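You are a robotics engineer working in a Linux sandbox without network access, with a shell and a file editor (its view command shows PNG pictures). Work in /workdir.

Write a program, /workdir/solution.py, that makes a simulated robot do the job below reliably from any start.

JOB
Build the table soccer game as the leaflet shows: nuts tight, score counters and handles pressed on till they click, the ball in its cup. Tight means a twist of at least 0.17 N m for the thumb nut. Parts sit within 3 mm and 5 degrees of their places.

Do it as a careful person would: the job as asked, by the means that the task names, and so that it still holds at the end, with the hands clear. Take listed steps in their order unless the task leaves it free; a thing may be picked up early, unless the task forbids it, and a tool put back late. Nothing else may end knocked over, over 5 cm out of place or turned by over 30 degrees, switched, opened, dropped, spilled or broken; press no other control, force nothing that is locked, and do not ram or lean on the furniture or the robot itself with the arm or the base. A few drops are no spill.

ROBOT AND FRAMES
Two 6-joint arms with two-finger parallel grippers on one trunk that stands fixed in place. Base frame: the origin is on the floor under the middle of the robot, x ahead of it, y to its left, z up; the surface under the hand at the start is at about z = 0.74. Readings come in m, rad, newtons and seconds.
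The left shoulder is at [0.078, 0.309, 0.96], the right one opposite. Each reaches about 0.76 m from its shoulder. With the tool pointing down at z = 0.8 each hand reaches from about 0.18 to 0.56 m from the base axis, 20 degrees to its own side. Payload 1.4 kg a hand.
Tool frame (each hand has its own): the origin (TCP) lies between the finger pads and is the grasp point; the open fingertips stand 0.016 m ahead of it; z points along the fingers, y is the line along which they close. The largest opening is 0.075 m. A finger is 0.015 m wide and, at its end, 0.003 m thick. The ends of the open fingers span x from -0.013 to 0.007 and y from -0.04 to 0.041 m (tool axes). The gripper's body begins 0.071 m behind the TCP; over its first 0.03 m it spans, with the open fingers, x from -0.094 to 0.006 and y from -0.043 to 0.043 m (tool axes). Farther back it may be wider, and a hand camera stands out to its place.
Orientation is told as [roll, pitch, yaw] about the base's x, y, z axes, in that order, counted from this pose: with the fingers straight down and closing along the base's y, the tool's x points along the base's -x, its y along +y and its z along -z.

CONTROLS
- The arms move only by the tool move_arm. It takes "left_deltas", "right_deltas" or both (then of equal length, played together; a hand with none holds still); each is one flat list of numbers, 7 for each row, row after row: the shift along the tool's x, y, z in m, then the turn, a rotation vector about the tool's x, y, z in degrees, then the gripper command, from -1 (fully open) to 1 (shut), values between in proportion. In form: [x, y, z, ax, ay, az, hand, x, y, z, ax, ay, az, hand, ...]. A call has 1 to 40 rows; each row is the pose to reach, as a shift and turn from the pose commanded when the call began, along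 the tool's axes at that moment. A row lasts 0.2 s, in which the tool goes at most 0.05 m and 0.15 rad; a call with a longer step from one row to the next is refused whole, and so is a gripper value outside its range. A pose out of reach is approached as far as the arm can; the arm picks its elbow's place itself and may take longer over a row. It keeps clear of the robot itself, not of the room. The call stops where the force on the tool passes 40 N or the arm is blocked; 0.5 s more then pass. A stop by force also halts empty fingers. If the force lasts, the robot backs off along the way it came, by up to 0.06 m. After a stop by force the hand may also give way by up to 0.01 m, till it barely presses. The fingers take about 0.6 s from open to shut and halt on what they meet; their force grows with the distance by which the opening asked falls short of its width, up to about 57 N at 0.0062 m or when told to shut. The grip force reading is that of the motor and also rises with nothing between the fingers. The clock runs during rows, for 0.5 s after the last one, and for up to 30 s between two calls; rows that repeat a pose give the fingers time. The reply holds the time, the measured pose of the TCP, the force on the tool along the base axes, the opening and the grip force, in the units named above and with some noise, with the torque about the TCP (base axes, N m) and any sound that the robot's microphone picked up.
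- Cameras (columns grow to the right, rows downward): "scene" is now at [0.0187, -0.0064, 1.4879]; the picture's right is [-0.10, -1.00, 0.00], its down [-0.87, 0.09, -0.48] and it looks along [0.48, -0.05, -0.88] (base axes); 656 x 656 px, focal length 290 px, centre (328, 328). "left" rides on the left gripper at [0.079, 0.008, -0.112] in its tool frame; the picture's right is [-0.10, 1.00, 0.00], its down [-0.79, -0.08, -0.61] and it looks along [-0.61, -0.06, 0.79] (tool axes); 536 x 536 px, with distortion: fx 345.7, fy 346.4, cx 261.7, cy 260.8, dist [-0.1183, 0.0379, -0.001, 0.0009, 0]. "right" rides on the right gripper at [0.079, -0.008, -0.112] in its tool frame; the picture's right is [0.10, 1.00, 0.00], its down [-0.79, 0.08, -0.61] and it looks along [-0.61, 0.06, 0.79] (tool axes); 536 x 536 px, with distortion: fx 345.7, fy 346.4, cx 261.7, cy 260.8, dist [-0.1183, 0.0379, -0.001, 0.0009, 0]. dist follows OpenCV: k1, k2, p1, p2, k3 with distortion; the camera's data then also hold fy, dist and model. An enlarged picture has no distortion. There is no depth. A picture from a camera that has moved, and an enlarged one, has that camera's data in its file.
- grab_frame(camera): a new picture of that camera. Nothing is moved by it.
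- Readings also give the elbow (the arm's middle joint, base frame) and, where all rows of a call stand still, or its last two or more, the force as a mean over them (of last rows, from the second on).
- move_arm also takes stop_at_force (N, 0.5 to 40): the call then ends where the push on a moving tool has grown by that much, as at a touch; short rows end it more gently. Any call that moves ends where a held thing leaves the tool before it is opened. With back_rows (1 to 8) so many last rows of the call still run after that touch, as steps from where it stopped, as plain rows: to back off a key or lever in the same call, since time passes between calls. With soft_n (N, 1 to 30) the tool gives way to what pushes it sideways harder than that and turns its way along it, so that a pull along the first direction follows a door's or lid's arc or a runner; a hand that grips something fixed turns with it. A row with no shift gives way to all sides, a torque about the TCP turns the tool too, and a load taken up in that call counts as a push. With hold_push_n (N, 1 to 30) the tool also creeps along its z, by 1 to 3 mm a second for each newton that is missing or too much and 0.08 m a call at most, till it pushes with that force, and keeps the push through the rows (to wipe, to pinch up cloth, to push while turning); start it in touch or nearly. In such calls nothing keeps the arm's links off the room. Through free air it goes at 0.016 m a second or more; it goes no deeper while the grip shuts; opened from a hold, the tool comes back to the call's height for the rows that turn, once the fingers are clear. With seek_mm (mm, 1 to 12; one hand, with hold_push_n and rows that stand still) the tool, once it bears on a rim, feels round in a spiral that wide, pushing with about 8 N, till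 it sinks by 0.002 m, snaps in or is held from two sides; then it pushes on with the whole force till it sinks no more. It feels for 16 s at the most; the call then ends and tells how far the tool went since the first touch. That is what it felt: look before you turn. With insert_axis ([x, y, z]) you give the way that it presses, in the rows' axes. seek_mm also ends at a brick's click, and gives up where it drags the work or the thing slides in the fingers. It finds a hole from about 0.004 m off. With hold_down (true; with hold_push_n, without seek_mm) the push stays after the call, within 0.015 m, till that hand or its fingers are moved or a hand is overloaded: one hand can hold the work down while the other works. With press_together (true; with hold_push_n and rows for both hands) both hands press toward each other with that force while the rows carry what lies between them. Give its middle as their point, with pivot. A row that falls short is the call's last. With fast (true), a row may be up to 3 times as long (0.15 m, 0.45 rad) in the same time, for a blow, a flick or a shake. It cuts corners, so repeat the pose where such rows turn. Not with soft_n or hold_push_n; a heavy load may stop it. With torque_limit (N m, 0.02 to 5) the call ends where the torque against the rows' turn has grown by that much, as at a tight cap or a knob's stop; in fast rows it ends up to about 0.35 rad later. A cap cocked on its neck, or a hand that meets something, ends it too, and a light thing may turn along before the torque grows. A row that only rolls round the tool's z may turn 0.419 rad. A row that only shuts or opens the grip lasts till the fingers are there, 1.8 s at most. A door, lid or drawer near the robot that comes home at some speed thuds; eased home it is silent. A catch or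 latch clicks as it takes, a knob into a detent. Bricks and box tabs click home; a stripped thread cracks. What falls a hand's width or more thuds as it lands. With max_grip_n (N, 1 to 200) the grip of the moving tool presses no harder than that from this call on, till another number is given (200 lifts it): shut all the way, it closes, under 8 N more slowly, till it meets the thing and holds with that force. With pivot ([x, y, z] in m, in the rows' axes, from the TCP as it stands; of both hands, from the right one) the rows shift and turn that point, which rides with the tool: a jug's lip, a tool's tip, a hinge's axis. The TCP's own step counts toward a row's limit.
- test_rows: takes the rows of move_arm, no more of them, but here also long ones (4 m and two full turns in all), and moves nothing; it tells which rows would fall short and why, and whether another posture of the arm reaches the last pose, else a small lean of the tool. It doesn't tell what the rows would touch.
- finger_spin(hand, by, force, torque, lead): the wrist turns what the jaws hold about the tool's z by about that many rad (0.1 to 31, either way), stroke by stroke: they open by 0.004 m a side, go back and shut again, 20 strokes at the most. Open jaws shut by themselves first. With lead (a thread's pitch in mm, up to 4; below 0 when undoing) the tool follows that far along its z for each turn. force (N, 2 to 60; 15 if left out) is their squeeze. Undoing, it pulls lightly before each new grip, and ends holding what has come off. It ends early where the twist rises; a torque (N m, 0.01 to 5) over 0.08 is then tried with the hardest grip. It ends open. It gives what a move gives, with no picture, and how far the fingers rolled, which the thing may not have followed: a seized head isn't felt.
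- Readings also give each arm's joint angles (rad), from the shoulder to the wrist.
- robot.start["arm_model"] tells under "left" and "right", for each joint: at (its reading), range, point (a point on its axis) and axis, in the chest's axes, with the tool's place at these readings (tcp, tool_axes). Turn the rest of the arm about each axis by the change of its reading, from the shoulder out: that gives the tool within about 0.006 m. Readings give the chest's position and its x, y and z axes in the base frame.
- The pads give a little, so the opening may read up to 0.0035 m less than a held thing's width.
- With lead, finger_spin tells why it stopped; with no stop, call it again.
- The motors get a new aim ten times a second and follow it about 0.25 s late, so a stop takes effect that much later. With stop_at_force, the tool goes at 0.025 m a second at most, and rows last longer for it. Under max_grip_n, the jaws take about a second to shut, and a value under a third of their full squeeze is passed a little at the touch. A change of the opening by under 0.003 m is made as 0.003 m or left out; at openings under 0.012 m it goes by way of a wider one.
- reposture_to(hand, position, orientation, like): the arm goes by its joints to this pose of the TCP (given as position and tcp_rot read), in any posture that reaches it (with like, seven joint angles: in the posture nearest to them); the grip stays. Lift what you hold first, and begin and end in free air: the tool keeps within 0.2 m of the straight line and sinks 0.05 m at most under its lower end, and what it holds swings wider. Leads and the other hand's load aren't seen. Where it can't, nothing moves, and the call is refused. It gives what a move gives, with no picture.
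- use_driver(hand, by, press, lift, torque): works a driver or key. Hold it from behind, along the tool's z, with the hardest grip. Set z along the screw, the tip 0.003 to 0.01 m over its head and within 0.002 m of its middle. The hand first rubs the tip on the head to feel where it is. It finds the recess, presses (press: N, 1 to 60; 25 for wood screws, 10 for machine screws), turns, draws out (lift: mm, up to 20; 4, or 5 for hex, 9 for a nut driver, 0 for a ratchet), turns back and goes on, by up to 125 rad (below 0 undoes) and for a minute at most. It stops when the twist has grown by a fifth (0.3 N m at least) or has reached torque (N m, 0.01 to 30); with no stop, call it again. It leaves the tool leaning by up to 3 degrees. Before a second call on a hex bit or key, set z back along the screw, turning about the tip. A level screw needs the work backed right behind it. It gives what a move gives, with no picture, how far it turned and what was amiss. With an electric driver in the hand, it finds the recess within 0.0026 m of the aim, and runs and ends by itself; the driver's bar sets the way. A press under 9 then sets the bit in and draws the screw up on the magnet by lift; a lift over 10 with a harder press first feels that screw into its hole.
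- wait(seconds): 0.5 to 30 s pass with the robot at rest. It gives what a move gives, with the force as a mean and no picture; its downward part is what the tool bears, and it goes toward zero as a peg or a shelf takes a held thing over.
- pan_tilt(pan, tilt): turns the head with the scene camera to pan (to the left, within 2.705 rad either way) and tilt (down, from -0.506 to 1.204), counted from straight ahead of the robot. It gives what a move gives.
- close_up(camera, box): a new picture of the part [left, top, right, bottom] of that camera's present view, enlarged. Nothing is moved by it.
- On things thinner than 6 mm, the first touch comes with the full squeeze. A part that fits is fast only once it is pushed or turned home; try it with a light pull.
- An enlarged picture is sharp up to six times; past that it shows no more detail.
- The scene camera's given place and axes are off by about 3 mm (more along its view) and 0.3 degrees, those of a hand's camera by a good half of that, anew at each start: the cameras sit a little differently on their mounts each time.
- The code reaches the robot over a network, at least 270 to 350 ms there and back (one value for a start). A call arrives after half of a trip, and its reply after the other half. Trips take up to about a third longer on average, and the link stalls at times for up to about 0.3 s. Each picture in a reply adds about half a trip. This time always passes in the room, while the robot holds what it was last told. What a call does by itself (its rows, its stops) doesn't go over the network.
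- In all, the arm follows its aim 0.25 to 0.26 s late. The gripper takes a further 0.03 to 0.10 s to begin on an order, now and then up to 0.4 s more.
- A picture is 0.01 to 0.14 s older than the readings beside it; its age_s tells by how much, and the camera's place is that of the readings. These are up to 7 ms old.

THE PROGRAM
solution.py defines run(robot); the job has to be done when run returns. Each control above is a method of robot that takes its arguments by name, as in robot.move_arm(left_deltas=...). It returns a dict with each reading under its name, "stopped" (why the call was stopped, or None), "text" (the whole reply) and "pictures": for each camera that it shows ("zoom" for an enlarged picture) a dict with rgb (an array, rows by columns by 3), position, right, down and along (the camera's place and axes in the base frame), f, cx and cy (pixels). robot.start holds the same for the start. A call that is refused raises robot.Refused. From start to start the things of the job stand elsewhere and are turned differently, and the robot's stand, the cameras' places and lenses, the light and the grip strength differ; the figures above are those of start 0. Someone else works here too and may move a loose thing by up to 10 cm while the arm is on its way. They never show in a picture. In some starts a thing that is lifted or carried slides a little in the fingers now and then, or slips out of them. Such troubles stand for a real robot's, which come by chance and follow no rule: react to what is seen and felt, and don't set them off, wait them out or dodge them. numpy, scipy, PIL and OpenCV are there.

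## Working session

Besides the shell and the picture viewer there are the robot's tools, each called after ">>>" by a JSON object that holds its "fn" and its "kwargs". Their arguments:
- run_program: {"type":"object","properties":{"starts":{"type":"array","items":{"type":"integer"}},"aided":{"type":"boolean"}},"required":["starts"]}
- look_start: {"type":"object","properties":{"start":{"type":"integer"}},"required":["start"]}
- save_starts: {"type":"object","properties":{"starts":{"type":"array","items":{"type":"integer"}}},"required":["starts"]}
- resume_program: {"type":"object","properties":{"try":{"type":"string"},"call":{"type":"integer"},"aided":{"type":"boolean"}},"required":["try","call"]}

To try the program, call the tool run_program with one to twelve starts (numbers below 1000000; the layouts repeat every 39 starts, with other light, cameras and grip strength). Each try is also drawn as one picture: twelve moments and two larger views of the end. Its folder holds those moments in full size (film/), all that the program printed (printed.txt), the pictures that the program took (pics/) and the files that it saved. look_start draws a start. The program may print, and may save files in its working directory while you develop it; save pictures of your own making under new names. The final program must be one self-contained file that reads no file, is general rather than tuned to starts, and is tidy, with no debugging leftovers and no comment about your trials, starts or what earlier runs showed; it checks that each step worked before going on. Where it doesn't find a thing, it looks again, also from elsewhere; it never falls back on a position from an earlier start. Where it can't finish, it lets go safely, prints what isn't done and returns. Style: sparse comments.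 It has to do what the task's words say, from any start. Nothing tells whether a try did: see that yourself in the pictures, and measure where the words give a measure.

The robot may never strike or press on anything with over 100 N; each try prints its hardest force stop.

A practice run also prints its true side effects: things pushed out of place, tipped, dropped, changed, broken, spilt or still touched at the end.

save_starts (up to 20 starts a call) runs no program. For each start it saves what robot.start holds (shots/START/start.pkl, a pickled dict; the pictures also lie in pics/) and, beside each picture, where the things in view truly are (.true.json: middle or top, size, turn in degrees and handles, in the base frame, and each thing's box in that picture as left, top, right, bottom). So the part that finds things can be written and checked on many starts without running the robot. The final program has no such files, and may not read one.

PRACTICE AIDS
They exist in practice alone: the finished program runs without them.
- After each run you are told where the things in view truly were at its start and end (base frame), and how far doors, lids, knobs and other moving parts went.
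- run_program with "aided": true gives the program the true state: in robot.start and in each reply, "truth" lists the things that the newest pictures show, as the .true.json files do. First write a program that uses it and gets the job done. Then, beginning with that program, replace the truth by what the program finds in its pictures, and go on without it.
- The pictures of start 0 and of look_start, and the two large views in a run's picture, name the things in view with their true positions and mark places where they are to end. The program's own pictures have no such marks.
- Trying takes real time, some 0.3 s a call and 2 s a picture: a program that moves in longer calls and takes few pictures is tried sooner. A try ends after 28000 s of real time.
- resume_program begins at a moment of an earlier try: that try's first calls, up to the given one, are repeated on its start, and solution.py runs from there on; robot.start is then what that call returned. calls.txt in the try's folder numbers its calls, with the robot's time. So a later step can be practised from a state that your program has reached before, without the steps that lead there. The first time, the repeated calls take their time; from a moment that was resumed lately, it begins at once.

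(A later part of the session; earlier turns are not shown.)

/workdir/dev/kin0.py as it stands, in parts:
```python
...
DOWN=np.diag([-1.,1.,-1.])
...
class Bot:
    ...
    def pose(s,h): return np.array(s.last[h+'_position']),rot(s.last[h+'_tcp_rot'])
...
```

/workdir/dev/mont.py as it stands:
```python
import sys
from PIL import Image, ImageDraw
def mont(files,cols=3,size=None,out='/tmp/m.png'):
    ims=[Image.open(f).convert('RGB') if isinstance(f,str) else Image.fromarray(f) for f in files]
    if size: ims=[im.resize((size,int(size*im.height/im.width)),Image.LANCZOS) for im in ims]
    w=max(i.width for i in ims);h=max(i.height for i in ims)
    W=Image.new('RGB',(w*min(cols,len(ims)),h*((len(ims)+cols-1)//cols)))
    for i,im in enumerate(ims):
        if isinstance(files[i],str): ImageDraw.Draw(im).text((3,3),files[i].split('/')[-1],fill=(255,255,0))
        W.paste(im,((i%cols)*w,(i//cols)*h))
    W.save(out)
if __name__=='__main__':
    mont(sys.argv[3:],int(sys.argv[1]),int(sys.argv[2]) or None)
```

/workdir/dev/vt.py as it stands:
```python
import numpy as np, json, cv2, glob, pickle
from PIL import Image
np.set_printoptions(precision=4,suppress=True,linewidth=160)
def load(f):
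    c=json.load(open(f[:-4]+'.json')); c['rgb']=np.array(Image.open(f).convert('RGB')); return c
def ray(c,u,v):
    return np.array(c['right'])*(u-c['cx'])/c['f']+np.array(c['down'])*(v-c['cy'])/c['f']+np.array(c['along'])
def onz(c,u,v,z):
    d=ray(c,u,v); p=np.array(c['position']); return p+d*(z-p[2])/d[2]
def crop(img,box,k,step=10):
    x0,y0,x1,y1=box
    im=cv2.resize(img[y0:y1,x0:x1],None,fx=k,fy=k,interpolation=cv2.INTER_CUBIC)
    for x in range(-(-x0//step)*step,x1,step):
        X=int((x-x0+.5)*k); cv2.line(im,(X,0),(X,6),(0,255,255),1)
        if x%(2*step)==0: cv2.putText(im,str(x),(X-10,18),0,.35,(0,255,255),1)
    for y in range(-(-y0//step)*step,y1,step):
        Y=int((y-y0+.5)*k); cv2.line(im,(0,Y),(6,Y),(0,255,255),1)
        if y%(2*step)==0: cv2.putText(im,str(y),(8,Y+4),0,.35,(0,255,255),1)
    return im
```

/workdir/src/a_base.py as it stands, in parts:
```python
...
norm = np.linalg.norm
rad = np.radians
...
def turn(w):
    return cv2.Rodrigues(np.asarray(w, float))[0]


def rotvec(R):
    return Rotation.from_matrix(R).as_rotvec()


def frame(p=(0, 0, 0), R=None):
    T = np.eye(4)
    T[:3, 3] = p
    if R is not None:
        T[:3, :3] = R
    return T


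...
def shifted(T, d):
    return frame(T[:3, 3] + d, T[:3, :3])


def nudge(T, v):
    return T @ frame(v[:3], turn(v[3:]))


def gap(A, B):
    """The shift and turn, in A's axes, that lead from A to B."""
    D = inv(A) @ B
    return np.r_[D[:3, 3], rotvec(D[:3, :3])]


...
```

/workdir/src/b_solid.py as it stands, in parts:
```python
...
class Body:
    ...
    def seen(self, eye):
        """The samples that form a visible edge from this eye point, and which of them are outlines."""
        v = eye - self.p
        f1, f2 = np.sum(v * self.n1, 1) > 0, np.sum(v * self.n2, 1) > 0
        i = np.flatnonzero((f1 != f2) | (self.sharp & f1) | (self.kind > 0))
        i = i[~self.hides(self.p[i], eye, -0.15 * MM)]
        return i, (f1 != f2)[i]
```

```bash
cd /workdir; cat > src/a_kin.py <<'E'


# ---------------------------------------------------------------- arm geometry

BASE = {"left": np.array([0.06, 0.3, 0.96]), "right": np.array([0.06, -0.3, 0.96])}
SHOULDER, UPPER, FORE, BEND, WRIST = 0.02, 0.264, 0.2522, 0.24, 0.0738
HAND = np.array([0.0443, 0.0, 0.1664])
LOW = np.array([-2.5, -1.53, BEND, -1.535, -1.535, -2.059])
HIGH = np.array([2.5, 2.05, 3.05, 1.535, 1.535, 2.059])


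def joints(side, T):
    """Joint angles for tool poses; the elbow's falls below its limit where they are out of reach."""
    R = T[..., :3, :3]
    d = T[..., :3, 3] - R @ HAND - BASE[side]
    a = np.arctan2(d[..., 1], d[..., 0])
    ca, sa = np.cos(a)[..., None], np.sin(a)[..., None]
    R = R @ DOWN
    m0, m1, m2 = ca * R[..., 0, :] + sa * R[..., 1, :], ca * R[..., 1, :] - sa * R[..., 0, :], R[..., 2, :]
    pitch = np.arctan2(m0[..., 2], m2[..., 2])
    r = np.hypot(d[..., 0], d[..., 1]) - SHOULDER + WRIST * np.sin(pitch)
    z = d[..., 2] + WRIST * np.cos(pitch)
    k = (r * r + z * z - UPPER ** 2 - FORE ** 2) / (2 * UPPER * FORE)
    e = np.arccos(np.clip(k, -1, 1))
    lift = np.arctan2(r, z) - np.arctan2(FORE * np.sin(e), UPPER + FORE * np.cos(e))
    return np.stack([a, lift, e + BEND - np.maximum(k - 1, 0), np.pi + pitch - lift - e - BEND,
                     -np.arcsin(np.clip(m1[..., 2], -1, 1)), np.arctan2(m1[..., 0], m1[..., 1])], -1)


def slack(side, T):
    """How far the nearest joint is from its limit, in rad."""
    q = joints(side, T)
    room = np.minimum(q - LOW, HIGH - q)
    room[..., 2] *= 0.4
    return room.min(-1)


def links(side, q):
    """The joints' axes and places, and the tool's pose."""
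    A = turn(Z * q[0])
    out, across = A[:, 0], A[:, 1]
    shoulder = BASE[side] + SHOULDER * out
    elbow = shoulder + UPPER * (np.sin(q[1]) * out + np.cos(q[1]) * Z)
    fore = q[1] + q[2] - BEND
    wrist = elbow + FORE * (np.sin(fore) * out + np.cos(fore) * Z)
    P = A @ turn(Y * (q[1] + q[2] + q[3] - np.pi))
    centre = wrist - WRIST * P[:, 2]
    R = P @ turn(X * q[4]) @ turn(Z * q[5]) @ DOWN
    axes = np.array([Z, across, across, across, P[:, 0], -R[:, 2]])
    return axes, np.array([BASE[side], shoulder, elbow, wrist, centre, centre]), frame(centre + R @ HAND, R)


def weight_torques(axes, at, T):
    masses = [(1, 1.2, (at[1] + at[2]) / 2), (2, 1.0, (at[2] + at[3]) / 2), (3, 0.8, (at[3] + at[4]) / 2),
              (5, 0.8, put(T, (-0.04, 0, -0.11)))]
    return sum(np.sum(np.cross(p - at, -9.8 * m * Z) * axes, 1) * (np.arange(6) <= i) for i, m, p in masses)
E
cat > dev/kinfit.py <<'E'
import sys; sys.path.insert(0,'/workdir/dev')
for f in ('a_base','a_kin'): exec(open(f'/workdir/src/{f}.py').read())
from vt import *
from scipy.optimize import least_squares
D=pickle.load(open('/tmp/kin.pkl','rb'))
def model(r,x):
    o=0 if r['h']=='left' else 17
    p=x[o:o+17]; q=r['qq']
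    T=links(r['h'],q+p[:6]+np.r_[0,p[6:11]]*r['tau'])[2]
    return nudge(T@r['mount'],p[11:17])
def res(x,rec,raw=False):
    C=nudge(rec[0]['T0'],np.r_[x[34:36],0,0,0,x[36]]); out=[]
    for r in rec:
        M=model(r,x); tool=M@inv(r['mount']); seen=C@inv(r['rel'])@inv(r['mount'])
        out.append(np.r_[(seen[:3,3]-tool[:3,3])*1000,np.degrees(rotvec(seen[:3,:3]@tool[:3,:3].T))])
    out=np.array(out)
    if raw: return out
    pr=np.r_[[0.05]*6,[0.02]*5,[0.0015]*3,[0.004]*3]
    return np.r_[(out/[.7,.7,.7,.2,.2,.2]).ravel(),x/np.r_[pr,pr,.0005,.0005,.006]]
for s,rec in D.items():
    for r in rec:
        r['qq']=joints(r['h'],r['tool']); ax,at,T=links(r['h'],r['qq']); r['tau']=weight_torques(ax,at,T); r['mount']=inv(r['tool'])@r['cam']
    for h in ('left','right'):
        ms=[r['mount'] for r in rec if r['h']==h]; g=np.array([gap(ms[0],m) for m in ms]); m=nudge(ms[0],g.mean(0))
        for r in rec:
            if r['h']==h: r['mount']=m; r['qq']=joints(h,r['cam']@inv(m))
    rec=[r for r in rec if r['score']>0.7]
    o=least_squares(res,np.zeros(37),args=(rec,),loss='soft_l1',x_scale=0.01); x=o.x; R=res(x,rec,True)
    print('start',s,len(rec))
    for h,k in (('left',0),('right',17)):
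        m=np.array([r['h']==h for r in rec])
        if not m.any(): continue
        print(' ',h,'off',np.degrees(x[k:k+6]).round(2),'comp',np.degrees(x[k+6:k+11]).round(2),'mount',(x[k+11:k+14]*1000).round(1),np.degrees(x[k+14:k+17]).round(2))
        print('    med abs',np.median(np.abs(R[m]),0).round(2),'90%',np.percentile(np.abs(R[m]),90,axis=0).round(2))
    if s==4:
        for r,e in zip(rec,R):
            if r['h']=='right':
                ax,at,T=links(r['h'],r['qq']); J=np.c_[np.cross(ax,T[:3,3]-at),ax].T
                print(r['tag'],e.round(2),np.degrees(np.linalg.solve(J,np.r_[e[:3]/1000,rad(e[3:])])).round(2),r['tau'][3:].round(2),np.degrees(r['qq'][4:]).round())
E
cd dev; python3 kinfit.py
```

```text
start 1 60
  left off [-2.9   0.03  5.25 -4.97  1.17  1.38] comp [ 0.01 -0.89  0.78  0.68  0.26] mount [-1.3 -0.5  0.5] [-0.04  0.16  0.2 ]
    med abs [0.62 0.42 0.39 0.09 0.07 0.13] 90% [4.09 2.52 4.91 0.6  0.53 0.22]
  right off [-2.58 -0.06 -2.26  1.   -0.39  5.18] comp [ 0.05  0.51  0.43 -0.23 -0.12] mount [-1.   0.3  4.8] [ 0.29 -0.03  0.  ]
    med abs [0.53 0.67 0.44 0.05 0.06 0.12] 90% [1.27 1.39 1.33 0.16 0.17 0.21]
start 2 52
  left off [ 0.92  0.29 -2.15  3.33  1.01 -1.18] comp [ 0.1   0.28  0.04  0.24 -0.05] mount [1.9 0.8 0.3] [0.08 0.21 0.06]
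    med abs [0.79 1.02 0.56 0.07 0.04 0.12] 90% [1.97 2.07 4.12 0.13 0.1  0.21]
  right off [ 0.02 -0.49 -0.6  -0.9   1.31 -1.99] comp [ 0.05  0.32  0.58 -0.55  0.03] mount [-0.   0.3  1.4] [0.36 0.01 0.02]
    med abs [0.3  0.56 0.31 0.08 0.08 0.09] 90% [0.83 1.21 0.71 0.2  0.19 0.23]
start 3 62
  left off [-0.28 -1.12  1.62 -3.71 -2.47 -1.95] comp [ 0.05 -0.06  0.01  0.55  0.28] mount [ 0.6 -1.  -2.2] [0.06 0.05 0.01]
    med abs [0.52 0.63 0.71 0.04 0.05 0.11] 90% [1.09 1.45 1.07 0.12 0.1  0.2 ]
  right off [-1.3   0.02 -1.31 -0.82  0.31 -0.77] comp [ 0.01  0.34  0.26 -0.18  0.02] mount [ 1.9 -0.1  0.3] [ 0.36 -0.03 -0.1 ]
    med abs [0.31 0.53 0.32 0.08 0.06 0.1 ] 90% [0.78 1.94 0.56 0.13 0.13 0.2 ]
start 4 64
  left off [-0.39  0.08  1.57 -1.5   2.2   1.73] comp [ 0.03 -0.32  0.78  0.34  0.13] mount [ 0.5  1.1 -0.3] [ 0.06  0.05 -0.  ]
    med abs [0.75 0.48 0.66 0.08 0.06 0.13] 90% [1.78 1.13 1.23 0.15 0.14 0.17]
  right off [-0.06 -1.18  1.16 -3.85  1.26  5.12] comp [ 0.06  0.03  0.8  -0.22 -0.12] mount [ 1.3 -0.1  4.9] [ 0.32  0.01 -0.08]
    med abs [0.38 0.72 0.22 0.05 0.05 0.1 ] 90% [1.17 1.02 0.46 0.22 0.12 0.2 ]
right01a [-1.98  0.91 -1.06 -0.22 -0.32 -0.14] [ 1.16 -0.31  0.4   0.01 -0.79 -1.12] [ 0.41  0.07 -0.  ] [-11. -14.]
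right02a [-0.44  0.17 -0.26  0.08  0.07  0.08] [ 0.   -0.05  0.11 -0.01  0.09  0.07] [-0.03 -0.01  0.  ] [ 6. 68.]
right03a [-1.35  1.49 -0.25 -0.36  0.07 -0.07] [ 0.6   0.29 -0.13  0.29 -0.3  -0.66] [ 0.11  0.12 -0.01] [-14.  26.]
right04a [ 0.02  0.22 -0.17 -0.03  0.03  0.05] [ 0.04  0.05 -0.03  0.01 -0.02  0.01] [ 0.19  0.01 -0.01] [  4. 102.]
right04b [ 0.29 -0.48  0.22  0.02 -0.01 -0.06] [-0.09  0.01 -0.07  0.04  0.02  0.03] [ 0.2   0.01 -0.01] [  4. 102.]
right04c [ 0.31 -0.55 -0.01 -0.05  0.06 -0.  ] [-0.09  0.1  -0.13  0.11 -0.02  0.09] [ 0.18  0.   -0.  ] [  4. 102.]
right04d [ 0.38 -1.02 -0.12  0.04  0.05 -0.12] [-0.2   0.08 -0.08  0.05  0.06  0.06] [ 0.2   0.   -0.01] [  4. 103.]
right04e [ 1.21  0.6   1.21  0.09 -0.05  0.07] [ 0.01  0.13 -0.46  0.26  0.08  0.06] [ 0.19  0.01 -0.  ] [  3. 102.]
right05a [ 0.53  0.93 -0.26 -0.42  0.1  -0.08] [ 0.22  0.53 -0.53  0.38 -0.35 -0.24] [ 0.28  0.13 -0.01] [-14.  89.]
right06a [-1.19 -0.1   0.47 -0.18 -0.12 -0.1 ] [ 0.13 -0.33  0.38 -0.14 -0.22 -0.21] [ 0.14  0.02 -0.  ] [  2. 104.]
right07a [ 0.39 -0.76 -0.31 -0.08  0.22 -0.16] [-0.17  0.24 -0.26  0.25  0.05  0.  ] [ 0.02  0.12 -0.  ] [-11.  75.]
right08a [-0.3   0.68  0.22  0.01 -0.08  0.12] [ 0.14 -0.11  0.07 -0.04 -0.01 -0.02] [ 0.38  0.02 -0.01] [ 1. 86.]
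right08b [-0.16  0.75  0.03  0.03 -0.07  0.13] [ 0.13 -0.08  0.08 -0.08  0.02 -0.01] [ 0.37  0.02 -0.01] [ 2. 86.]
right08c [-0.14  0.82  0.09  0.04 -0.02  0.19] [ 0.12 -0.04  0.01 -0.    0.05  0.06] [ 0.37  0.02 -0.01] [ 2. 87.]
right08d [-0.02 -0.41  0.23  0.1  -0.09 -0.07] [-0.12 -0.11  0.07 -0.06  0.08  0.02] [ 0.38  0.02 -0.01] [ 2. 87.]
right08e [-0.38  0.82 -0.14  0.06  0.02  0.17] [ 0.12 -0.06  0.07 -0.01  0.08  0.03] [ 0.36  0.02 -0.01] [ 1. 86.]
right09a [ 0.06 -0.35 -0.22  0.01 -0.01  0.15] [-0.08  0.02  0.03 -0.01  0.04  0.23] [ 0.17 -0.07 -0.  ] [14. 89.]
right10a [ 0.39  0.18  0.06  0.08 -0.08  0.03] [-0.02  0.01 -0.01 -0.09  0.07  0.03] [ 0.31 -0.05 -0.01] [ 11. 100.]
right11a [-0.43 -0.37  0.02  0.18  0.08  0.26] [-0.16 -0.05  0.04  0.12  0.22  0.41] [ 0.06 -0.03  0.  ] [ 8. 57.]
right12a [-0.04  0.87  0.05 -0.03  0.04  0.1 ] [ 0.19  0.05 -0.06  0.04 -0.05 -0.09] [ 0.31 -0.03 -0.01] [  8. 109.]
right12b [-0.01 -0.79  0.1  -0.02  0.07 -0.19] [-0.14  0.05 -0.08  0.1  -0.02 -0.05] [ 0.3  -0.03 -0.01] [  8. 109.]
right12c [-0.01  0.86  0.13 -0.04 -0.01  0.18] [ 0.18  0.01 -0.04  0.03 -0.04  0.01] [ 0.3  -0.03 -0.01] [  8. 110.]
right12d [ 0.19 -0.61  0.28  0.04  0.01 -0.09] [-0.15  0.03 -0.1   0.07  0.05  0.05] [ 0.31 -0.03 -0.01] [  8. 110.]
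right12e [-0.47  0.65  0.08 -0.04  0.04  0.1 ] [ 0.16 -0.05  0.01  0.07 -0.04 -0.06] [ 0.29 -0.03 -0.01] [  8. 109.]
right13a [-0.88 -0.06  0.14 -0.06 -0.09  0.05] [ 0.04 -0.28  0.35 -0.15 -0.07  0.02] [ 0.11 -0.06 -0.  ] [ 12. 111.]
right14a [-0.49 -1.14  0.22 -0.05 -0.11 -0.05] [-0.14 -0.24  0.26 -0.11 -0.05  0.1 ] [ 0.23 -0.06 -0.01] [ 12. 110.]
right15a [-0.09 -0.52  0.25 -0.09 -0.03 -0.21] [-0.05 -0.02 -0.    0.07 -0.09 -0.16] [-0.08  0.07 -0.  ] [-8. 21.]
right16a [-0.26  0.76 -0.22 -0.24  0.01  0.03] [ 0.22  0.15 -0.1   0.08 -0.18 -0.22] [-0.22  0.04  0.  ] [-2. 46.]
right16b [ 0.16  0.86 -0.28 -0.1  -0.04  0.03] [ 0.16  0.14 -0.12 -0.01 -0.09 -0.15] [-0.22  0.04  0.  ] [-2. 46.]
right16c [ 0.41 -1.05 -0.39  0.01  0.01 -0.2 ] [-0.21  0.03  0.05 -0.08  0.01  0.01] [-0.23  0.04  0.  ] [-2. 46.]
right16d [ 1.07 -1.01 -0.41  0.04 -0.14 -0.22] [-0.24  0.02  0.03 -0.2  -0.03  0.02] [-0.21  0.04  0.  ] [-2. 46.]
right16e [ 0.39 -0.08 -0.54  0.04  0.01 -0.14] [-0.08  0.1  -0.03 -0.08  0.05 -0.06] [-0.23  0.04  0.  ] [-2. 46.]
```

```bash
cd /workdir; cat > dev/fric.py <<'E'
import sys; sys.path.insert(0,'/workdir/dev')
for f in ('a_base','a_kin'): exec(open(f'/workdir/src/{f}.py').read())
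from vt import *
def toolT(e,h): return frame(e[h+'_position'],Rotation.from_euler('xyz',e[h+'_tcp_rot']).as_matrix()@DOWN)
for run,s in (('004_start0',0),('006_start4',4)):
  log=pickle.load(open(f'/workdir/runs/{run}/log.pkl','rb')); st=pickle.load(open(f'/workdir/shots/{s}/start.pkl','rb'))
  h='right'; C=toolT(st,h); k=0
  for n,name,kw,e in log:
    if name!='move_arm' or h+'_deltas' not in kw: continue
    r=np.array(kw[h+'_deltas']).reshape(-1,7); P=[C]+[nudge(C,np.r_[x[:3],rad(x[3:6])]) for x in r]; C=P[-1]
    qc=joints(h,C); qp=joints(h,P[-2]); T=toolT(e,h); q=joints(h,T)
    ax,at,_=links(h,q); J=np.c_[np.cross(ax,T[:3,3]-at),ax].T; tau=J.T@np.r_[e[h+'_contact_force'],e[h+'_ft_torque']]
    k+=1
    if k<17: print(n,'dir',np.degrees(qc-qp).round(1),'lag',np.degrees(qc-q).round(2),'tau',tau.round(2))
E
cd dev; python3 fric.py
```

```text
1 dir [-4.6  1.9  0.  -1.9 -0.3  4.7] lag [-0.17  0.64  0.27  0.07 -0.23  0.17] tau [ 0.15 -0.01  0.15  0.2   0.14 -0.05]
2 dir [-0.2  0.6  0.3  0.1 -0.2  0.2] lag [-0.23  0.53  0.41  0.07 -0.34  0.34] tau [ 0.32 -0.12 -0.22 -0.1   0.27 -0.11]
5 dir [ -1.8  13.7 -16.2   7.5   0.9   1.9] lag [-0.37  1.39 -2.23  1.72  0.37  0.4 ] tau [0.14 0.44 1.18 0.87 0.03 0.01]
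6 dir [-0.2  1.  -3.1  2.   0.8  0.2] lag [-0.53  2.45 -5.36  3.69  1.17  0.67] tau [-0.26  0.19  0.66  0.54 -0.12  0.09]
9 dir [ 1.8 -5.6 11.  -7.9 -0.5 -1.8] lag [ 0.26 -0.68 -1.46  1.73  0.33 -0.51] tau [-0.18 -0.32 -1.2  -0.81 -0.04 -0.04]
10 dir [ 0.8 -1.4  1.4 -1.1 -1.  -1. ] lag [-0.02 -0.51 -1.74  1.87  0.56 -0.58] tau [-0.29 -0.18 -1.   -0.7  -0.13  0.02]
13 dir [ -1.3   8.8 -15.1   6.3   0.1   1.2] lag [-0.48  1.98 -4.05  2.82  0.86  0.28] tau [ 0.41  0.77  1.5   1.04  0.12 -0.02]
14 dir [-0.3  1.9 -1.8  0.9  0.2  0.7] lag [-0.49  1.84 -4.05  2.8   1.05  0.3 ] tau [ 0.18  0.36  0.91  0.72  0.06 -0.04]
17 dir [ -0.4   6.8 -12.9   3.5  -0.4   0.4] lag [-0.38  4.29 -8.69  5.28  0.37  0.21] tau [ 0.37  1.02  1.75  1.57  0.12 -0.02]
18 dir [ 0.1  0.5 -0.8  0.6 -0.7  0.1] lag [-0.25  4.05 -8.17  4.93  0.26  0.32] tau [0.07 0.9  1.69 1.61 0.03 0.04]
21 dir [-0.4 -2.3  3.1 -0.1 -0.4  7.7] lag [-0.29  0.1  -2.72  2.36  0.41  0.  ] tau [ 0.02 -0.66 -1.19 -0.84 -0.14  0.11]
22 dir [-0.  -2.2  1.7 -0.6  0.2 -0.4] lag [-0.33  0.21 -2.73  1.91  0.72 -0.17] tau [ 0.62 -0.41 -0.99 -0.76  0.12  0.18]
25 dir [ 1.4 -4.4  9.1 -4.8  0.1 -1.5] lag [ 0.13 -0.85 -1.46  1.72  0.95 -0.56] tau [-0.04 -0.23 -1.04 -0.73 -0.06  0.13]
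26 dir [ 0.3 -0.3  0.2  0.2  0.3 -0.2] lag [ 0.04 -0.62 -1.53  1.76  1.16 -0.41] tau [-0.09 -0.31 -1.13 -0.75 -0.16  0.16]
29 dir [ -1.1  15.4 -28.9  13.2   1.6   1. ] lag [-0.53  4.46 -9.31  5.85  1.36  0.3 ] tau [-0.38  1.54  1.98  1.61 -0.07 -0.28]
30 dir [-0.4  4.8 -8.   4.5  0.2  0.6] lag [ -0.41   5.74 -11.6    6.79   1.13   0.11] tau [ 0.    1.41  1.84  1.64  0.04 -0.29]
2 dir [  3.7 -12.8   7.1   1.2  -3.    2.5] lag [ 3.02 -9.12  5.23  1.21 -2.79  1.62] tau [-0.17  0.03 -0.12 -0.22 -0.12 -0.02]
4 dir [-0.8  4.9 -5.4  3.5 -0.3  7.5] lag [ 0.52 -6.68  5.66 -2.2  -0.8   3.09] tau [ 0.09  0.34  1.13  0.73  0.13 -0.16]
6 dir [  8.6  -1.5   0.4   2.5  -6.7 -12.8] lag [ 4.16 -8.05  6.65 -0.71 -3.4  -0.99] tau [-0.07  0.07  0.06 -0.07  0.03  0.03]
8 dir [-3.2  5.3 -3.2 -0.6  2.5 10.2] lag [ 0.61 -5.59  5.34 -3.4  -0.45  2.94] tau [ 0.09  0.4   0.71  0.39  0.1  -0.09]
10 dir [ 0.6  2.2 -3.1  0.9 -0.1  3.4] lag [ 0.71 -5.52  5.22 -2.82 -0.43  3.09] tau [-0.15  0.17  0.21  0.1  -0.01 -0.07]
12 dir [-0.5 -2.2  3.2 -1.   0.1 -3.5] lag [ 0.62 -7.22  6.52 -3.39 -0.56  2.36] tau [ 0.18 -0.6  -1.51 -0.93 -0.01  0.2 ]
14 dir [ 3.   0.4 -4.9  8.2 -1.8 -2.7] lag [ 1.08 -6.13  5.08 -2.4  -0.75  2.06] tau [-0.3   0.61  0.84  0.35 -0.04 -0.07]
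16 dir [-3.  -1.   5.3 -8.1  1.4  2.8] lag [ 0.61 -6.73  6.54 -3.65 -0.53  2.89] tau [ 0.15 -0.01 -0.92 -0.76  0.05  0.12]
18 dir [ 7.9 -0.4 -1.4  1.7 -6.9 -5.1] lag [ 2.98 -7.47  6.83 -3.04 -2.87  0.57] tau [ 0.31  0.15 -0.26 -0.28  0.14  0.1 ]
20 dir [-6.6  5.8 -9.2  7.   5.2  5.4] lag [ 1.14 -6.39  6.45 -3.13 -0.3   2.76] tau [-0.15  0.73  1.58  1.02  0.07 -0.22]
22 dir [  6.    1.    4.2  -2.3  -4.7 -10.9] lag [ 2.48 -6.65  8.12 -4.57 -2.71  0.57] tau [-0.07 -0.37 -0.66 -0.29 -0.12  0.09]
24 dir [-7.5 -6.6 -0.1  2.4  6.3  5.2] lag [ 0.29 -7.74  5.93 -1.38  0.15  3.59] tau [ 0.25 -0.8  -1.77 -1.   -0.02  0.16]
26 dir [-0.   2.5 -2.8  0.3  0.   4. ] lag [ 0.37 -6.73  4.97 -1.76 -0.2   3.48] tau [ 0.1   0.07  0.39  0.29  0.03 -0.05]
28 dir [ 0.1 -2.5  2.9 -0.4 -0.  -4.1] lag [ 0.35 -7.91  6.17 -1.93 -0.12  2.76] tau [ 0.48 -0.29 -0.84 -0.53  0.16  0.11]
30 dir [ 3.5  2.1 -6.3  8.1 -1.4 -3.1] lag [ 0.64 -6.64  4.69 -1.13 -0.33  2.96] tau [-0.28  0.27  0.95  0.59 -0.08 -0.08]
32 dir [-3.4 -2.7  6.6 -7.9  0.9  3.1] lag [ 0.17 -7.85  5.94 -2.14 -0.1   3.34] tau [ 0.05 -0.27 -0.98 -0.62 -0.07  0.18]
```

```bash
cd /workdir; cat > dev/e4.py <<'E'
import pickle
np.set_printoptions(precision=2,suppress=True,linewidth=170)
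def toolT(e,h): return frame(e[h+'_position'],Rotation.from_euler('xyz',e[h+'_tcp_rot']).as_matrix()@DOWN)
def run(robot):
    h='right'; rng=np.random.default_rng(0); log=[]
    S=dict(C=toolT(robot.start,h),e=robot.start,g=-1)
    def send(P,tag,**k):
        rows=[]
        for T in P:
            d=gap(S['C'],T); rows+=[*d[:3],*np.degrees(d[3:]),S['g']]
        qp=joints(h,S['C'] if len(P)<3 else P[-3])
        e=robot.move_arm(**{h+'_deltas':[float(x) for x in rows]},**k); S['C']=P[-1]; S['e']=e
        T=toolT(e,h); q=joints(h,T); qc=joints(h,S['C'])
        ax,at,_=links(h,q); J=np.c_[np.cross(ax,T[:3,3]-at),ax].T; tau=J.T@np.r_[e[h+'_contact_force'],e[h+'_ft_torque']]
        print(tag,'dir',''.join('+' if x>2e-3 else '-' if x<-2e-3 else '0' for x in qc-qp),'lag',np.degrees(qc-q),'tau',tau,'p',(T[:3,3]-S['C'][:3,3])*1000,'F',e[h+'_contact_force'],e['stopped'] or '')
        log.append((tag,P,k,{a:b for a,b in e.items() if a!='pictures'}))
        return e
    def line(T,step=0.04):
        d=gap(S['C'],T); n=int(max(1,np.ceil(max(norm(d[:3])/step,norm(d[3:])/0.13))))
        return [nudge(S['C'],d*i/n) for i in range(1,n+1)]
    for i in range(14):
        while True:
            T=frame([rng.uniform(.3,.5),rng.uniform(-.4,-.1),rng.uniform(.88,.97)],turn(Z*rng.uniform(-1,1))@turn(rng.normal(size=3)*.12)@DOWN)
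            if all(slack(h,p)>0.12 for p in line(T)): break
        send(line(T)+[T,T][:i%3],'big')
    T=frame([.42,-.25,.9],DOWN); send(line(T),'go')
    for i in range(2): send([T],'still')
    q0=joints(h,T)
    for i in range(8):
        q=q0+rng.normal(size=6)*0.003; A=links(h,q)[2]
        B=links(h,joints(h,shifted(A,Z*0.02))+rad([1.2,0,0,0,2,2]))[2]
        send([B,B,A,A],'dither')
    for i in range(6): send([shifted(S['C'],Y*0.001)],'y+1')
    for i in range(6): send([shifted(S['C'],-X*0.001)],'x-1')
    S['g']=1
    T=frame([.36,-.35,.9],DOWN); send(line(T),'go')
    T=frame([.36,-.35,.78],DOWN); send(line(T),'go')
    for i in range(11): 
        e=send([shifted(S['C'],-Z*0.006)]*3,'down')
        if e['stopped']: break
    send(line(T),'up')
    e=send(line(frame([.36,-.35,.72],DOWN),0.01),'touch',stop_at_force=5); print(e['text'][:200], e[h+'_position'])
    e=send([S['C']],'still'); print(e[h+'_position'])
    e=send([shifted(S['C'],Z*0.03)],'up'); print(e[h+'_position'])
    e=send([S['C']]*10,'hold',hold_push_n=10); print(e['text'][:100], e[h+'_position'],e['time'])
    e=send([S['C']],'still'); print(e[h+'_position'],e['time'])
    e=send([shifted(S['C'],Z*0.04)],'up'); print(e[h+'_position'])
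    pickle.dump(log,open('log.pkl','wb'))
E
cat src/a_base.py src/a_kin.py dev/e4.py > solution.py
```

```text
(no output)
```

>>> {"fn": "run_program", "kwargs": {"starts": [0]}}

```text
start 0: the program ran to its end; ended at 95 s after 57 calls; force stops 0; side effects: none; picture: runs/007_start0/film.png
truly, at the start (base frame, m): soccer game case middle [0.509, -0.195, 0.781], turned -90.0 degrees; red defense rod middle [0.52, 0.379, 0.776], turned -87.0 degrees; blue attack rod middle [0.514, 0.289, 0.776], turned -95.0 degrees; red attack rod middle [0.524, 0.424, 0.776], turned -95.0 degrees; blue defense rod middle [0.517, 0.334, 0.776], turned -87.0 degrees; goal middle [0.298, -0.094, 0.76], turned 92.0 degrees; side rail middle [0.505, -0.058, 0.746], turned -95.0 degrees; goal middle [0.376, -0.514, 0.76], turned 162.0 degrees; side rail middle [0.504, -0.417, 0.746], turned -93.0 degrees; rod handle middle [0.347, 0.053, 0.75], turned 179.0 degrees; thumb nut middle [0.551, 0.213, 0.746], turned 43.0 degrees; rod handle middle [0.39, 0.025, 0.75], turned 0.0 degrees; thumb nut middle [0.473, 0.196, 0.746], turned -85.0 degrees; rod handle middle [0.468, 0.054, 0.75], turned -172.0 degrees; thumb nut middle [0.299, 0.194, 0.746], turned 44.0 degrees; rod handle middle [0.51, 0.025, 0.75], turned 0.0 degrees
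truly, at the end (base frame, m): soccer game case middle [0.509, -0.195, 0.781], turned -90.0 degrees; red defense rod middle [0.52, 0.379, 0.776], turned -87.0 degrees; blue attack rod middle [0.514, 0.289, 0.776], turned -95.0 degrees; red attack rod middle [0.524, 0.424, 0.776], turned -95.0 degrees; blue defense rod middle [0.517, 0.334, 0.776], turned -87.0 degrees; goal middle [0.298, -0.094, 0.76], turned 92.0 degrees; side rail middle [0.505, -0.058, 0.746], turned -95.0 degrees; goal middle [0.376, -0.514, 0.76], turned 162.0 degrees; side rail middle [0.504, -0.417, 0.746], turned -93.0 degrees; small ball middle [0.631, -0.369, 0.751], turned -8.0 degrees; rod handle middle [0.347, 0.053, 0.75], turned 179.0 degrees; thumb nut middle [0.551, 0.213, 0.746], turned 43.0 degrees; rod handle middle [0.39, 0.025, 0.75], turned 0.0 degrees; thumb nut middle [0.473, 0.196, 0.746], turned -85.0 degrees; rod handle middle [0.468, 0.054, 0.75], turned -172.0 degrees; thumb nut middle [0.299, 0.194, 0.746], turned 44.0 degrees
  0.15  0.14 -0.03] p [3.8 0.5 4.9] F [-0.2, 1.0, 0.5] 
down dir 000000 lag [-0.16  1.64  0.48 -1.42  0.02  0.28] tau [ 0.02 -1.94 -1.05  0.14  0.02 -0.03] p [ 3.7  0.5 10.3] F [0.4, 0.1, 6.4] 
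down dir 000000 lag [-0.16  2.55  0.57 -2.42  0.02  0.28] tau [-0.04 -2.68 -0.99  0.57 -0.06  0.  ] p [ 3.7  0.5 15.8] F [-0.9, 0.0, 9.8] 
down dir 000000 lag [-0.24  3.46  0.67 -3.44  0.02  0.25] tau [ 0.19 -3.55 -0.95  1.04  0.09 -0.09] p [ 3.9  0.9 21.3] F [-2.2, 1.1, 13.7] 
down dir 000000 lag [-0.17  4.31  0.86 -4.59  0.03  0.29] tau [ 0.15 -4.78 -1.34  1.34 -0.01 -0.06] p [ 3.9  0.5 26.8] F [-2.8, 1.0, 18.3] 
down dir 000000 lag [-0.16  5.02  1.25 -6.03  0.08  0.28] tau [ 0.25 -6.15 -2.1   1.41  0.07 -0.05] p [ 3.8  0.3 32.3] F [-2.4, 1.2, 22.6] 
down dir 000000 lag [-0.13  5.56  1.91 -7.75  0.04  0.25] tau [-0.17 -7.05 -2.53  1.55 -0.19  0.02] p [ 4.   0.2 37.8] F [-2.4, -0.2, 25.6] 
up dir 0--+00 lag [-0.14 -0.76  0.44 -0.21 -0.04  0.26] tau [ 0.09 -0.14 -0.59 -0.46  0.04  0.01] p [ 0.   1.1 -2.5] F [1.6, 0.0, -0.7] 
touch dir 0++-00 lag [-0.19  5.72  0.95 -5.98  0.02  0.31] tau [-0.21  0.09  0.15  0.07 -0.1   0.02] p [ 4.4  0.6 35.1] F [-0.4, -0.6, -0.1] stopped in row 5 (right hand): the force on the tool changed by as much as was asked; the commanded pose now lies on the row's line, as far along as the tool got
time: 88.3
left_position: [0.2834, 0.4322, 0.9669]
left_tcp_rot: [0.012, 0.004, 0.004]
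left_contact_force: [-0.1, -0.3, 0.0]
left_ft_torque: [0.01, 0.0, -0.06]
left_grip_width: 0.0749
left_grasp_force [0.3644, -0.3494, 0.7551]
still dir 000000 lag [-0.19  5.79  0.85 -5.83  0.    0.3 ] tau [-0.22 -0.07  0.04  0.07 -0.1   0.01] p [ 4.5  0.6 35.1] F [-0.3, -0.6, 0.4] 
[0.3645, -0.3494, 0.7551]
up dir 0--+00 lag [-0.15  4.43  0.87 -5.83 -0.04  0.26] tau [ 0.02  0.11 -0.06 -0.11  0.03  0.  ] p [-2.8  1.5 28.5] F [0.4, 0.0, -0.6] 
[0.3572, -0.3485, 0.7785]
hold dir 000000 lag [-0.1   0.58  0.64  0.41  0.    0.22] tau [-0.13 -1.86 -0.82  0.33 -0.07  0.02] p [ 8.5 -0.5  4.1] F [-0.2, -0.4, 6.6] 
time: 93.1
left_position: [0.2834, 0.4322, 0.9669]
left_tcp_rot: [0.012, 0.004, 0.004]
left_contact_ [0.3685, -0.3505, 0.7541] 93.1
still dir 000000 lag [-0.08  0.48  0.78  0.23 -0.04  0.2 ] tau [-0.16 -1.77 -0.56  0.48 -0.11  0.03] p [ 8.5 -0.5  4.1] F [-0.9, -0.4, 6.7] 
[0.3685, -0.3505, 0.7541] 94.1
up dir 0--+00 lag [-0.04 -1.77 -0.92  2.   -0.02  0.27] tau [ 0.29  0.66  0.38 -0.06  0.2  -0.05] p [ -3.5   1.  -12.7] F [0.0, 1.0, -2.2] 
[0.3565, -0.349, 0.7773]
```

```bash
cd /workdir; d=$(ls -d runs/* | tail -1); head -42 $d/printed.txt | cut -c1-160
```

```text
big dir -+---- lag [-0.2   0.73 -0.54  0.07 -0.25 -0.48] tau [0.29 0.61 1.4  0.98 0.08 0.13] p [-1.59  1.96  2.61] F [-4.1, 0.9, -0.8] 
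big dir +--0++ lag [ 0.16 -1.12  0.13 -0.29  0.37  0.2 ] tau [ 0.22  0.22 -0.18 -0.3   0.13 -0.06] p [-0.4  -2.09 -6.76] F [1.3, 0.9, -0.5] 
big dir 000000 lag [ 0.15 -0.83  0.66 -0.02 -0.36 -0.41] tau [-0.28 -0.01 -0.71 -0.65 -0.1   0.02] p [ 2.64  0.91 -1.15] F [2.8, 0.0, -0.2] 
big dir -+-+++ lag [-0.29  0.66 -0.76  0.44  0.36  0.25] tau [ 0.33  0.41  1.07  0.62  0.15 -0.13] p [-1.75  0.35  0.15] F [-3.1, 0.7, -1.6] 
big dir ++---- lag [ 0.14  0.81 -0.6   0.   -0.25 -0.32] tau [-0.23  0.81  1.1   0.66 -0.13  0.02] p [-1.53 -1.03  3.26] F [-2.4, -1.5, -1.6] 
big dir 000000 lag [ 0.14 -0.88  0.41  0.55 -0.2  -0.34] tau [-0.12 -0.28 -0.79 -0.59 -0.01 -0.06] p [ 3.23  0.8  -3.76] F [2.3, 0.5, 0.3] 
big dir -+-+++ lag [-0.41  0.74 -0.19  0.24  0.76  0.16] tau [ 0.09  0.1   0.46  0.37 -0.03 -0.  ] p [0.13 0.49 2.72] F [-1.5, 0.4, -0.2] 
big dir ++-+0+ lag [ 0.3   0.7  -0.5   0.14  0.15  0.16] tau [ 0.22  0.68  1.13  0.73  0.02 -0.07] p [-0.02 -2.65  2.67] F [-3.2, -0.9, -1.5] 
big dir 000000 lag [-0.35 -0.69  0.24  0.44 -0.46 -0.55] tau [ 0.27 -0.2  -0.66 -0.55  0.12 -0.04] p [ 1.09  3.78 -3.37] F [1.7, 1.4, 0.2] 
big dir --++++ lag [-0.29 -0.76  0.26  0.42  0.35  0.42] tau [ 0.29  0.02  0.04 -0.01  0.15 -0.07] p [ 2.7   0.79 -2.97] F [-0.1, 1.0, -0.2] 
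big dir 00+-+- lag [-0.05  0.11  0.41 -0.5   0.37 -0.48] tau [ 0.14  0.19  0.54  0.41 -0.05  0.11] p [-0.79 -0.93  2.08] F [-1.9, 0.0, -0.6] 
big dir 000000 lag [ 0.09 -0.75  0.73 -0.37 -0.15  0.38] tau [ 0.18 -0.21 -0.6  -0.35  0.11 -0.02] p [ 1.69  0.4  -0.25] F [1.5, 0.6, 0.7] 
big dir -+-+++ lag [-0.42  0.83 -0.76  0.45  0.27  0.4 ] tau [ 0.16  0.48  1.32  1.15  0.16 -0.21] p [-0.46  2.46  2.71] F [-5.1, 1.1, -0.8] 
big dir +-+-+- lag [ 0.16 -0.82  0.18  0.08  0.34 -0.18] tau [-0.42 -0.26 -0.67 -0.45 -0.13 -0.03] p [ 1.24 -1.68 -4.63] F [2.3, 0.0, 0.5] 
go dir -+---+ lag [-0.37  0.41 -0.04 -0.46 -0.24  0.37] tau [-0.4   0.07  0.09  0.06 -0.17  0.  ] p [-2.1  3.1  2.7] F [0.0, -1.0, -0.1] 
still dir 000000 lag [-0.37  0.43 -0.09 -0.42 -0.24  0.37] tau [-0.18  0.4   0.83  0.56 -0.08 -0.02] p [-2.2  3.1  2.6] F [-2.3, -0.7, -0.7] 
still dir 000000 lag [-0.36  0.41 -0.06 -0.43 -0.24  0.36] tau [ 0.06 -0.12  0.64  0.74  0.06 -0.01] p [-2.1  3.   2.6] F [-2.8, -0.2, 0.9] 
dither dir -++--- lag [-0.55  0.41  0.43 -0.25 -0.31 -0.07] tau [ 0.21 -0.37 -0.6  -0.34  0.14 -0.04] p [0.84 4.5  4.23] F [1.4, 0.8, 0.8] 
dither dir -++--- lag [-0.38  0.26  0.62 -0.26 -0.39 -0.2 ] tau [ 0.26 -0.1   0.43  0.5   0.11 -0.05] p [1.73 3.63 4.04] F [-2.1, 0.5, 0.6] 
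dither dir -++--- lag [-0.41  0.58  0.78 -0.34 -0.24 -0.3 ] tau [ 0.26 -0.19  0.03  0.18  0.14 -0.02] p [2.52 3.43 6.54] F [-0.6, 0.6, 0.7] 
dither dir -++--- lag [-0.42  0.34  0.62 -0.21 -0.33 -0.41] tau [ 0.4  -0.5  -0.35  0.04  0.19 -0.  ] p [2.01 3.6  4.48] F [0.1, 1.0, 1.5] 
dither dir -++--- lag [-0.41  0.35  0.52 -0.38 -0.5  -0.52] tau [-0.18 -0.24 -0.35 -0.16 -0.04 -0.01] p [0.74 3.79 4.3 ] F [0.9, -0.3, 0.6] 
dither dir -++--- lag [-0.38  0.19  0.52 -0.16 -0.28 -0.45] tau [ 0.13 -0.45 -0.64 -0.28  0.06  0.01] p [1.62 3.14 3.18] F [1.5, 0.5, 1.2] 
dither dir -++--- lag [-0.18  0.55  0.77 -0.24 -0.35 -0.44] tau [ 0.12 -0.11  0.03  0.12  0.04  0.02] p [3.07 2.25 6.32] F [-0.4, 0.2, 0.4] 
dither dir -++--- lag [-0.57  0.11  0.45 -0.13 -0.28 -0.07] tau [ 0.19 -0.03 -0.25 -0.21  0.07 -0.01] p [1.15 4.55 2.38] F [0.9, 0.6, 0.0] 
y+1 dir +0000- lag [-0.25  0.08  0.45 -0.21 -0.3  -0.21] tau [ 0.32 -0.26 -0.3  -0.1   0.16 -0.05] p [1.05 2.45 2.28] F [0.5, 1.0, 0.7] 
y+1 dir +0000- lag [-0.17  0.13  0.28 -0.09 -0.3  -0.17] tau [-0.37 -0.23 -0.55 -0.38 -0.18  0.09] p [0.85 1.95 1.88] F [1.8, -0.9, 0.4] 
y+1 dir +0000- lag [-0.13  0.18  0.2  -0.06 -0.3  -0.21] tau [-0.35  0.14  0.02 -0.07 -0.15  0.04] p [0.65 1.65 1.88] F [0.4, -0.9, -0.4] 
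y+1 dir +0000- lag [-0.05  0.2   0.17 -0.05 -0.29 -0.18] tau [-0.02  0.   -0.11 -0.09  0.    0.01] p [0.65 1.15 1.88] F [0.5, 0.0, 0.0] 
y+1 dir +0000- lag [ 0.01  0.23  0.08  0.01 -0.29 -0.13] tau [-0.12  0.08 -0.1  -0.15 -0.05  0.04] p [0.55 0.75 1.68] F [0.7, -0.3, -0.3] 
y+1 dir +0000- lag [ 0.1   0.3  -0.01  0.03 -0.29 -0.16] tau [-0.08 -0.18 -0.43 -0.28 -0.02  0.03] p [0.35 0.15 1.78] F [1.4, -0.1, 0.4] 
x-1 dir 0-+-00 lag [ 0.12  0.07  0.33 -0.08 -0.29 -0.18] tau [-0.01 -0.09 -0.22 -0.14  0.02  0.03] p [1.35 0.15 1.68] F [0.7, 0.0, 0.2] 
x-1 dir 0-+-00 lag [ 0.13 -0.15  0.22  0.07 -0.26 -0.19] tau [-0.08 -0.15 -0.55 -0.42  0.01 -0.01] p [ 1.25 -0.05 -0.12] F [1.9, 0.1, 0.2] 
x-1 dir 0-+-00 lag [ 0.1  -0.43  0.18 -0.07 -0.27 -0.16] tau [-0.05  0.1   0.38  0.33 -0.02  0.05] p [ 0.15  0.05 -1.82] F [-1.2, -0.4, 0.0] 
x-1 dir 0-+-00 lag [ 0.1  -0.63  0.4  -0.09 -0.27 -0.16] tau [-0.17 -0.01 -0.77 -0.75 -0.06  0.04] p [ 0.95  0.15 -2.22] F [3.1, -0.1, -0.5] 
x-1 dir 0-+-00 lag [ 0.17 -0.8   0.64 -0.15 -0.33 -0.12] tau [-0.   -0.34 -1.17 -0.89 -0.01  0.02] p [ 1.75  0.05 -2.32] F [3.9, 0.5, 0.4] 
x-1 dir 0-+-00 lag [ 0.17 -0.91  0.47 -0.17 -0.31 -0.23] tau [-0.17 -0.11 -0.8  -0.68 -0.04 -0.  ] p [ 0.75 -0.25 -3.52] F [3.0, 0.0, -0.1] 
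go dir --+-0+ lag [-0.18 -0.93  0.55 -0.2  -0.04  0.41] tau [ 0.07 -0.19 -1.17 -0.92  0.06  0.02] p [ 1.3  1.2 -2.6] F [3.9, -0.4, -0.1] 
go dir 0++-00 lag [-0.08  0.55  0.6  -0.23 -0.01  0.31] tau [-0.09 -0.41 -0.68 -0.32 -0.03 -0.02] p [5.  0.  4.5] F [1.5, -0.4, 0.6] 
down dir 000000 lag [-0.09  0.6   0.45 -0.47  0.03  0.26] tau [ 0.07 -0.03 -0.09 -0.05  0.07 -0.02] p [3.2 0.1 4.5] F [0.3, 0.2, 0.0] 
down dir 000000 lag [-0.14  0.54  0.6  -0.44  0.02  0.26] tau [-0.01 -0.19 -0.28 -0.12  0.02 -0.01] p [4.3 0.3 4.5] F [0.6, -0.1, 0.3] 
down dir 000000 lag [-0.14  0.61  0.55 -0.46  0.02  0.26] tau [ 0.16 -0.36 -0.11  0.11  0.1  -0.05] p [4.2 0.3 4.7] F [-0.1, 0.6, 1.4] 
```

>>> {"fn": "save_starts", "kwargs": {"starts": [12,13,14,15,16,17,18,19,20,21,22,23,24,25,26]}}

```text
shots/12: start.pkl, pics/000_scene.true.json, pics/000_right.true.json, pics/000_left.true.json
shots/13: start.pkl, pics/000_scene.true.json, pics/000_right.true.json, pics/000_left.true.json
shots/14: start.pkl, pics/000_scene.true.json, pics/000_right.true.json, pics/000_left.true.json
shots/15: start.pkl, pics/000_scene.true.json, pics/000_right.true.json, pics/000_left.true.json
shots/16: start.pkl, pics/000_scene.true.json, pics/000_right.true.json, pics/000_left.true.json
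shots/17: start.pkl, pics/000_scene.true.json, pics/000_right.true.json, pics/000_left.true.json
shots/18: start.pkl, pics/000_scene.true.json, pics/000_right.true.json, pics/000_left.true.json
shots/19: start.pkl, pics/000_scene.true.json, pics/000_right.true.json, pics/000_left.true.json
shots/20: start.pkl, pics/000_scene.true.json, pics/000_right.true.json, pics/000_left.true.json
shots/21: start.pkl, pics/000_scene.true.json, pics/000_right.true.json, pics/000_left.true.json
shots/22: start.pkl, pics/000_scene.true.json, pics/000_right.true.json, pics/000_left.true.json
shots/23: start.pkl, pics/000_scene.true.json, pics/000_right.true.json, pics/000_left.true.json
shots/24: start.pkl, pics/000_scene.true.json, pics/000_right.true.json, pics/000_left.true.json
shots/25: start.pkl, pics/000_scene.true.json, pics/000_right.true.json, pics/000_left.true.json
shots/26: start.pkl, pics/000_scene.true.json, pics/000_right.true.json, pics/000_left.true.json
```

```bash
cd /workdir
cat > dev/lay.py <<'E'
import sys; sys.path.insert(0,'/workdir/dev')
from vt import *
from mont import mont
ims=[]
for i in range(27):
    s=pickle.load(open(f'/workdir/shots/{i}/start.pkl','rb')); seen={}
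    for c in ['scene','left','right']:
        for t in json.load(open(f'/workdir/shots/{i}/pics/000_{c}.true.json'))['things']: seen[(t['name'],tuple(t['centre']))]=t
    out=[]
    for t in seen.values():
        x,y,_=t['centre']; r=min(np.hypot(x-.06,y-.3),np.hypot(x-.06,y+.3))
        if 'case' in t['name'] or t['name']=='red defense rod' or (r>0.59) or 'count' in t['name'] or x<0.26: out.append(f"{t['name'].replace('soccer game ','').replace('score counter','c').replace('red defense rod','RD').replace('thumb ','').replace('side ','').replace('small ','')}({x:.2f},{y:.2f},{t['yaw']:.0f}"+(f",t{t['tilt']}" if 'count' in t['name'] else '')+(f",r{r:.3f})" if r>.59 else ')'))
    print(i,'H' if s.get('head pan, tilt') else 'F',' '.join(out))
E
python3 dev/lay.py; grep -h -o '"name": "[a-z]* score counter", [^}]*' shots/*/pics/*.true.json | head -3
```

```text
0 H case(0.51,-0.20,-90) RD(0.52,0.38,-87)
1 F case(0.50,-0.10,-88) RD(0.44,0.47,-137) nut(0.65,0.20,-88,r0.596)
2 F case(0.47,-0.18,-90) RD(0.40,0.44,-93) rod handle(0.26,0.06,153)
3 H case(0.52,-0.10,-91) RD(0.49,0.50,-95) goal(0.73,-0.23,98,r0.674) nut(0.67,0.03,85,r0.673)
4 H case(0.43,-0.15,-87) RD(0.38,0.44,-95) nut(0.65,-0.12,108,r0.614)
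5 F case(0.46,-0.14,-92) RD(0.40,0.46,-82) rod handle(0.26,0.06,160) nut(0.66,0.08,-108,r0.640)
6 F case(0.51,-0.24,-90) RD(0.61,0.34,-46) rail(0.61,-0.53,102,r0.596)
7 F case(0.46,-0.14,-90) RD(0.47,0.42,-80) goal(0.25,-0.31,158) nut(0.23,-0.15,-71)
8 F case(0.47,-0.15,-88) RD(0.46,0.43,-137) goal(0.25,-0.16,83) nut(0.24,0.14,106)
9 H case(0.47,-0.13,-89) RD(0.43,0.44,-89) ball(0.25,-0.19,150) rod handle(0.26,0.02,148)
10 F case(0.50,-0.22,-90) RD(0.50,0.38,-84) nut(0.72,0.05,-111,r0.709)
11 F case(0.46,-0.14,-90) RD(0.44,0.46,-77) rod handle(0.25,-0.02,165) nut(0.25,-0.17,58)
12 F case(0.49,-0.10,-90) RD(0.45,0.50,-72)
13 F case(0.52,-0.16,-91) RD(0.49,0.43,-87) rail(0.74,0.27,-88,r0.681) nut(0.69,-0.02,-105,r0.690)
14 H case(0.48,-0.13,-90) RD(0.47,0.41,-134)
15 F case(0.51,-0.16,92) RD(0.60,0.41,-85)
16 F case(0.53,-0.08,-87) RD(0.47,0.52,-139)
17 F case(0.43,-0.20,-91) RD(0.50,0.37,-83) ball(0.24,-0.36,-138)
18 F case(0.51,-0.20,-90) RD(0.56,0.40,-76) rail(0.62,-0.52,-106,r0.605) nut(0.63,0.08,-123,r0.614)
19 F case(0.40,-0.15,-90) RD(0.34,0.45,-84) goal(0.22,-0.30,-31) rod handle(0.20,0.10,-179) rod handle(0.24,0.04,-1) nut(0.25,0.11,-33)
20 F case(0.43,-0.17,-91) RD(0.46,0.45,-93) ball(0.25,-0.39,34) nut(0.66,0.14,-146,r0.624) nut(0.62,0.01,172,r0.629) nut(0.66,0.20,70,r0.610)
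21 F case(0.43,-0.17,-85) RD(0.51,0.41,-43) nut(0.59,-0.01,142,r0.602)
22 H case(0.41,-0.20,-90) RD(0.35,0.39,-86) ball(0.20,-0.32,71) rod handle(0.23,0.01,156) nut(0.20,-0.10,50)
23 F case(0.43,-0.18,-92) RD(0.47,0.38,-38)
24 H case(0.46,-0.14,-90) RD(0.49,0.45,-76)
25 F case(0.46,-0.20,-90) RD(0.46,0.41,-87)
26 H case(0.46,-0.19,80) RD(0.46,0.37,-43) rod handle(0.25,0.00,172)
```

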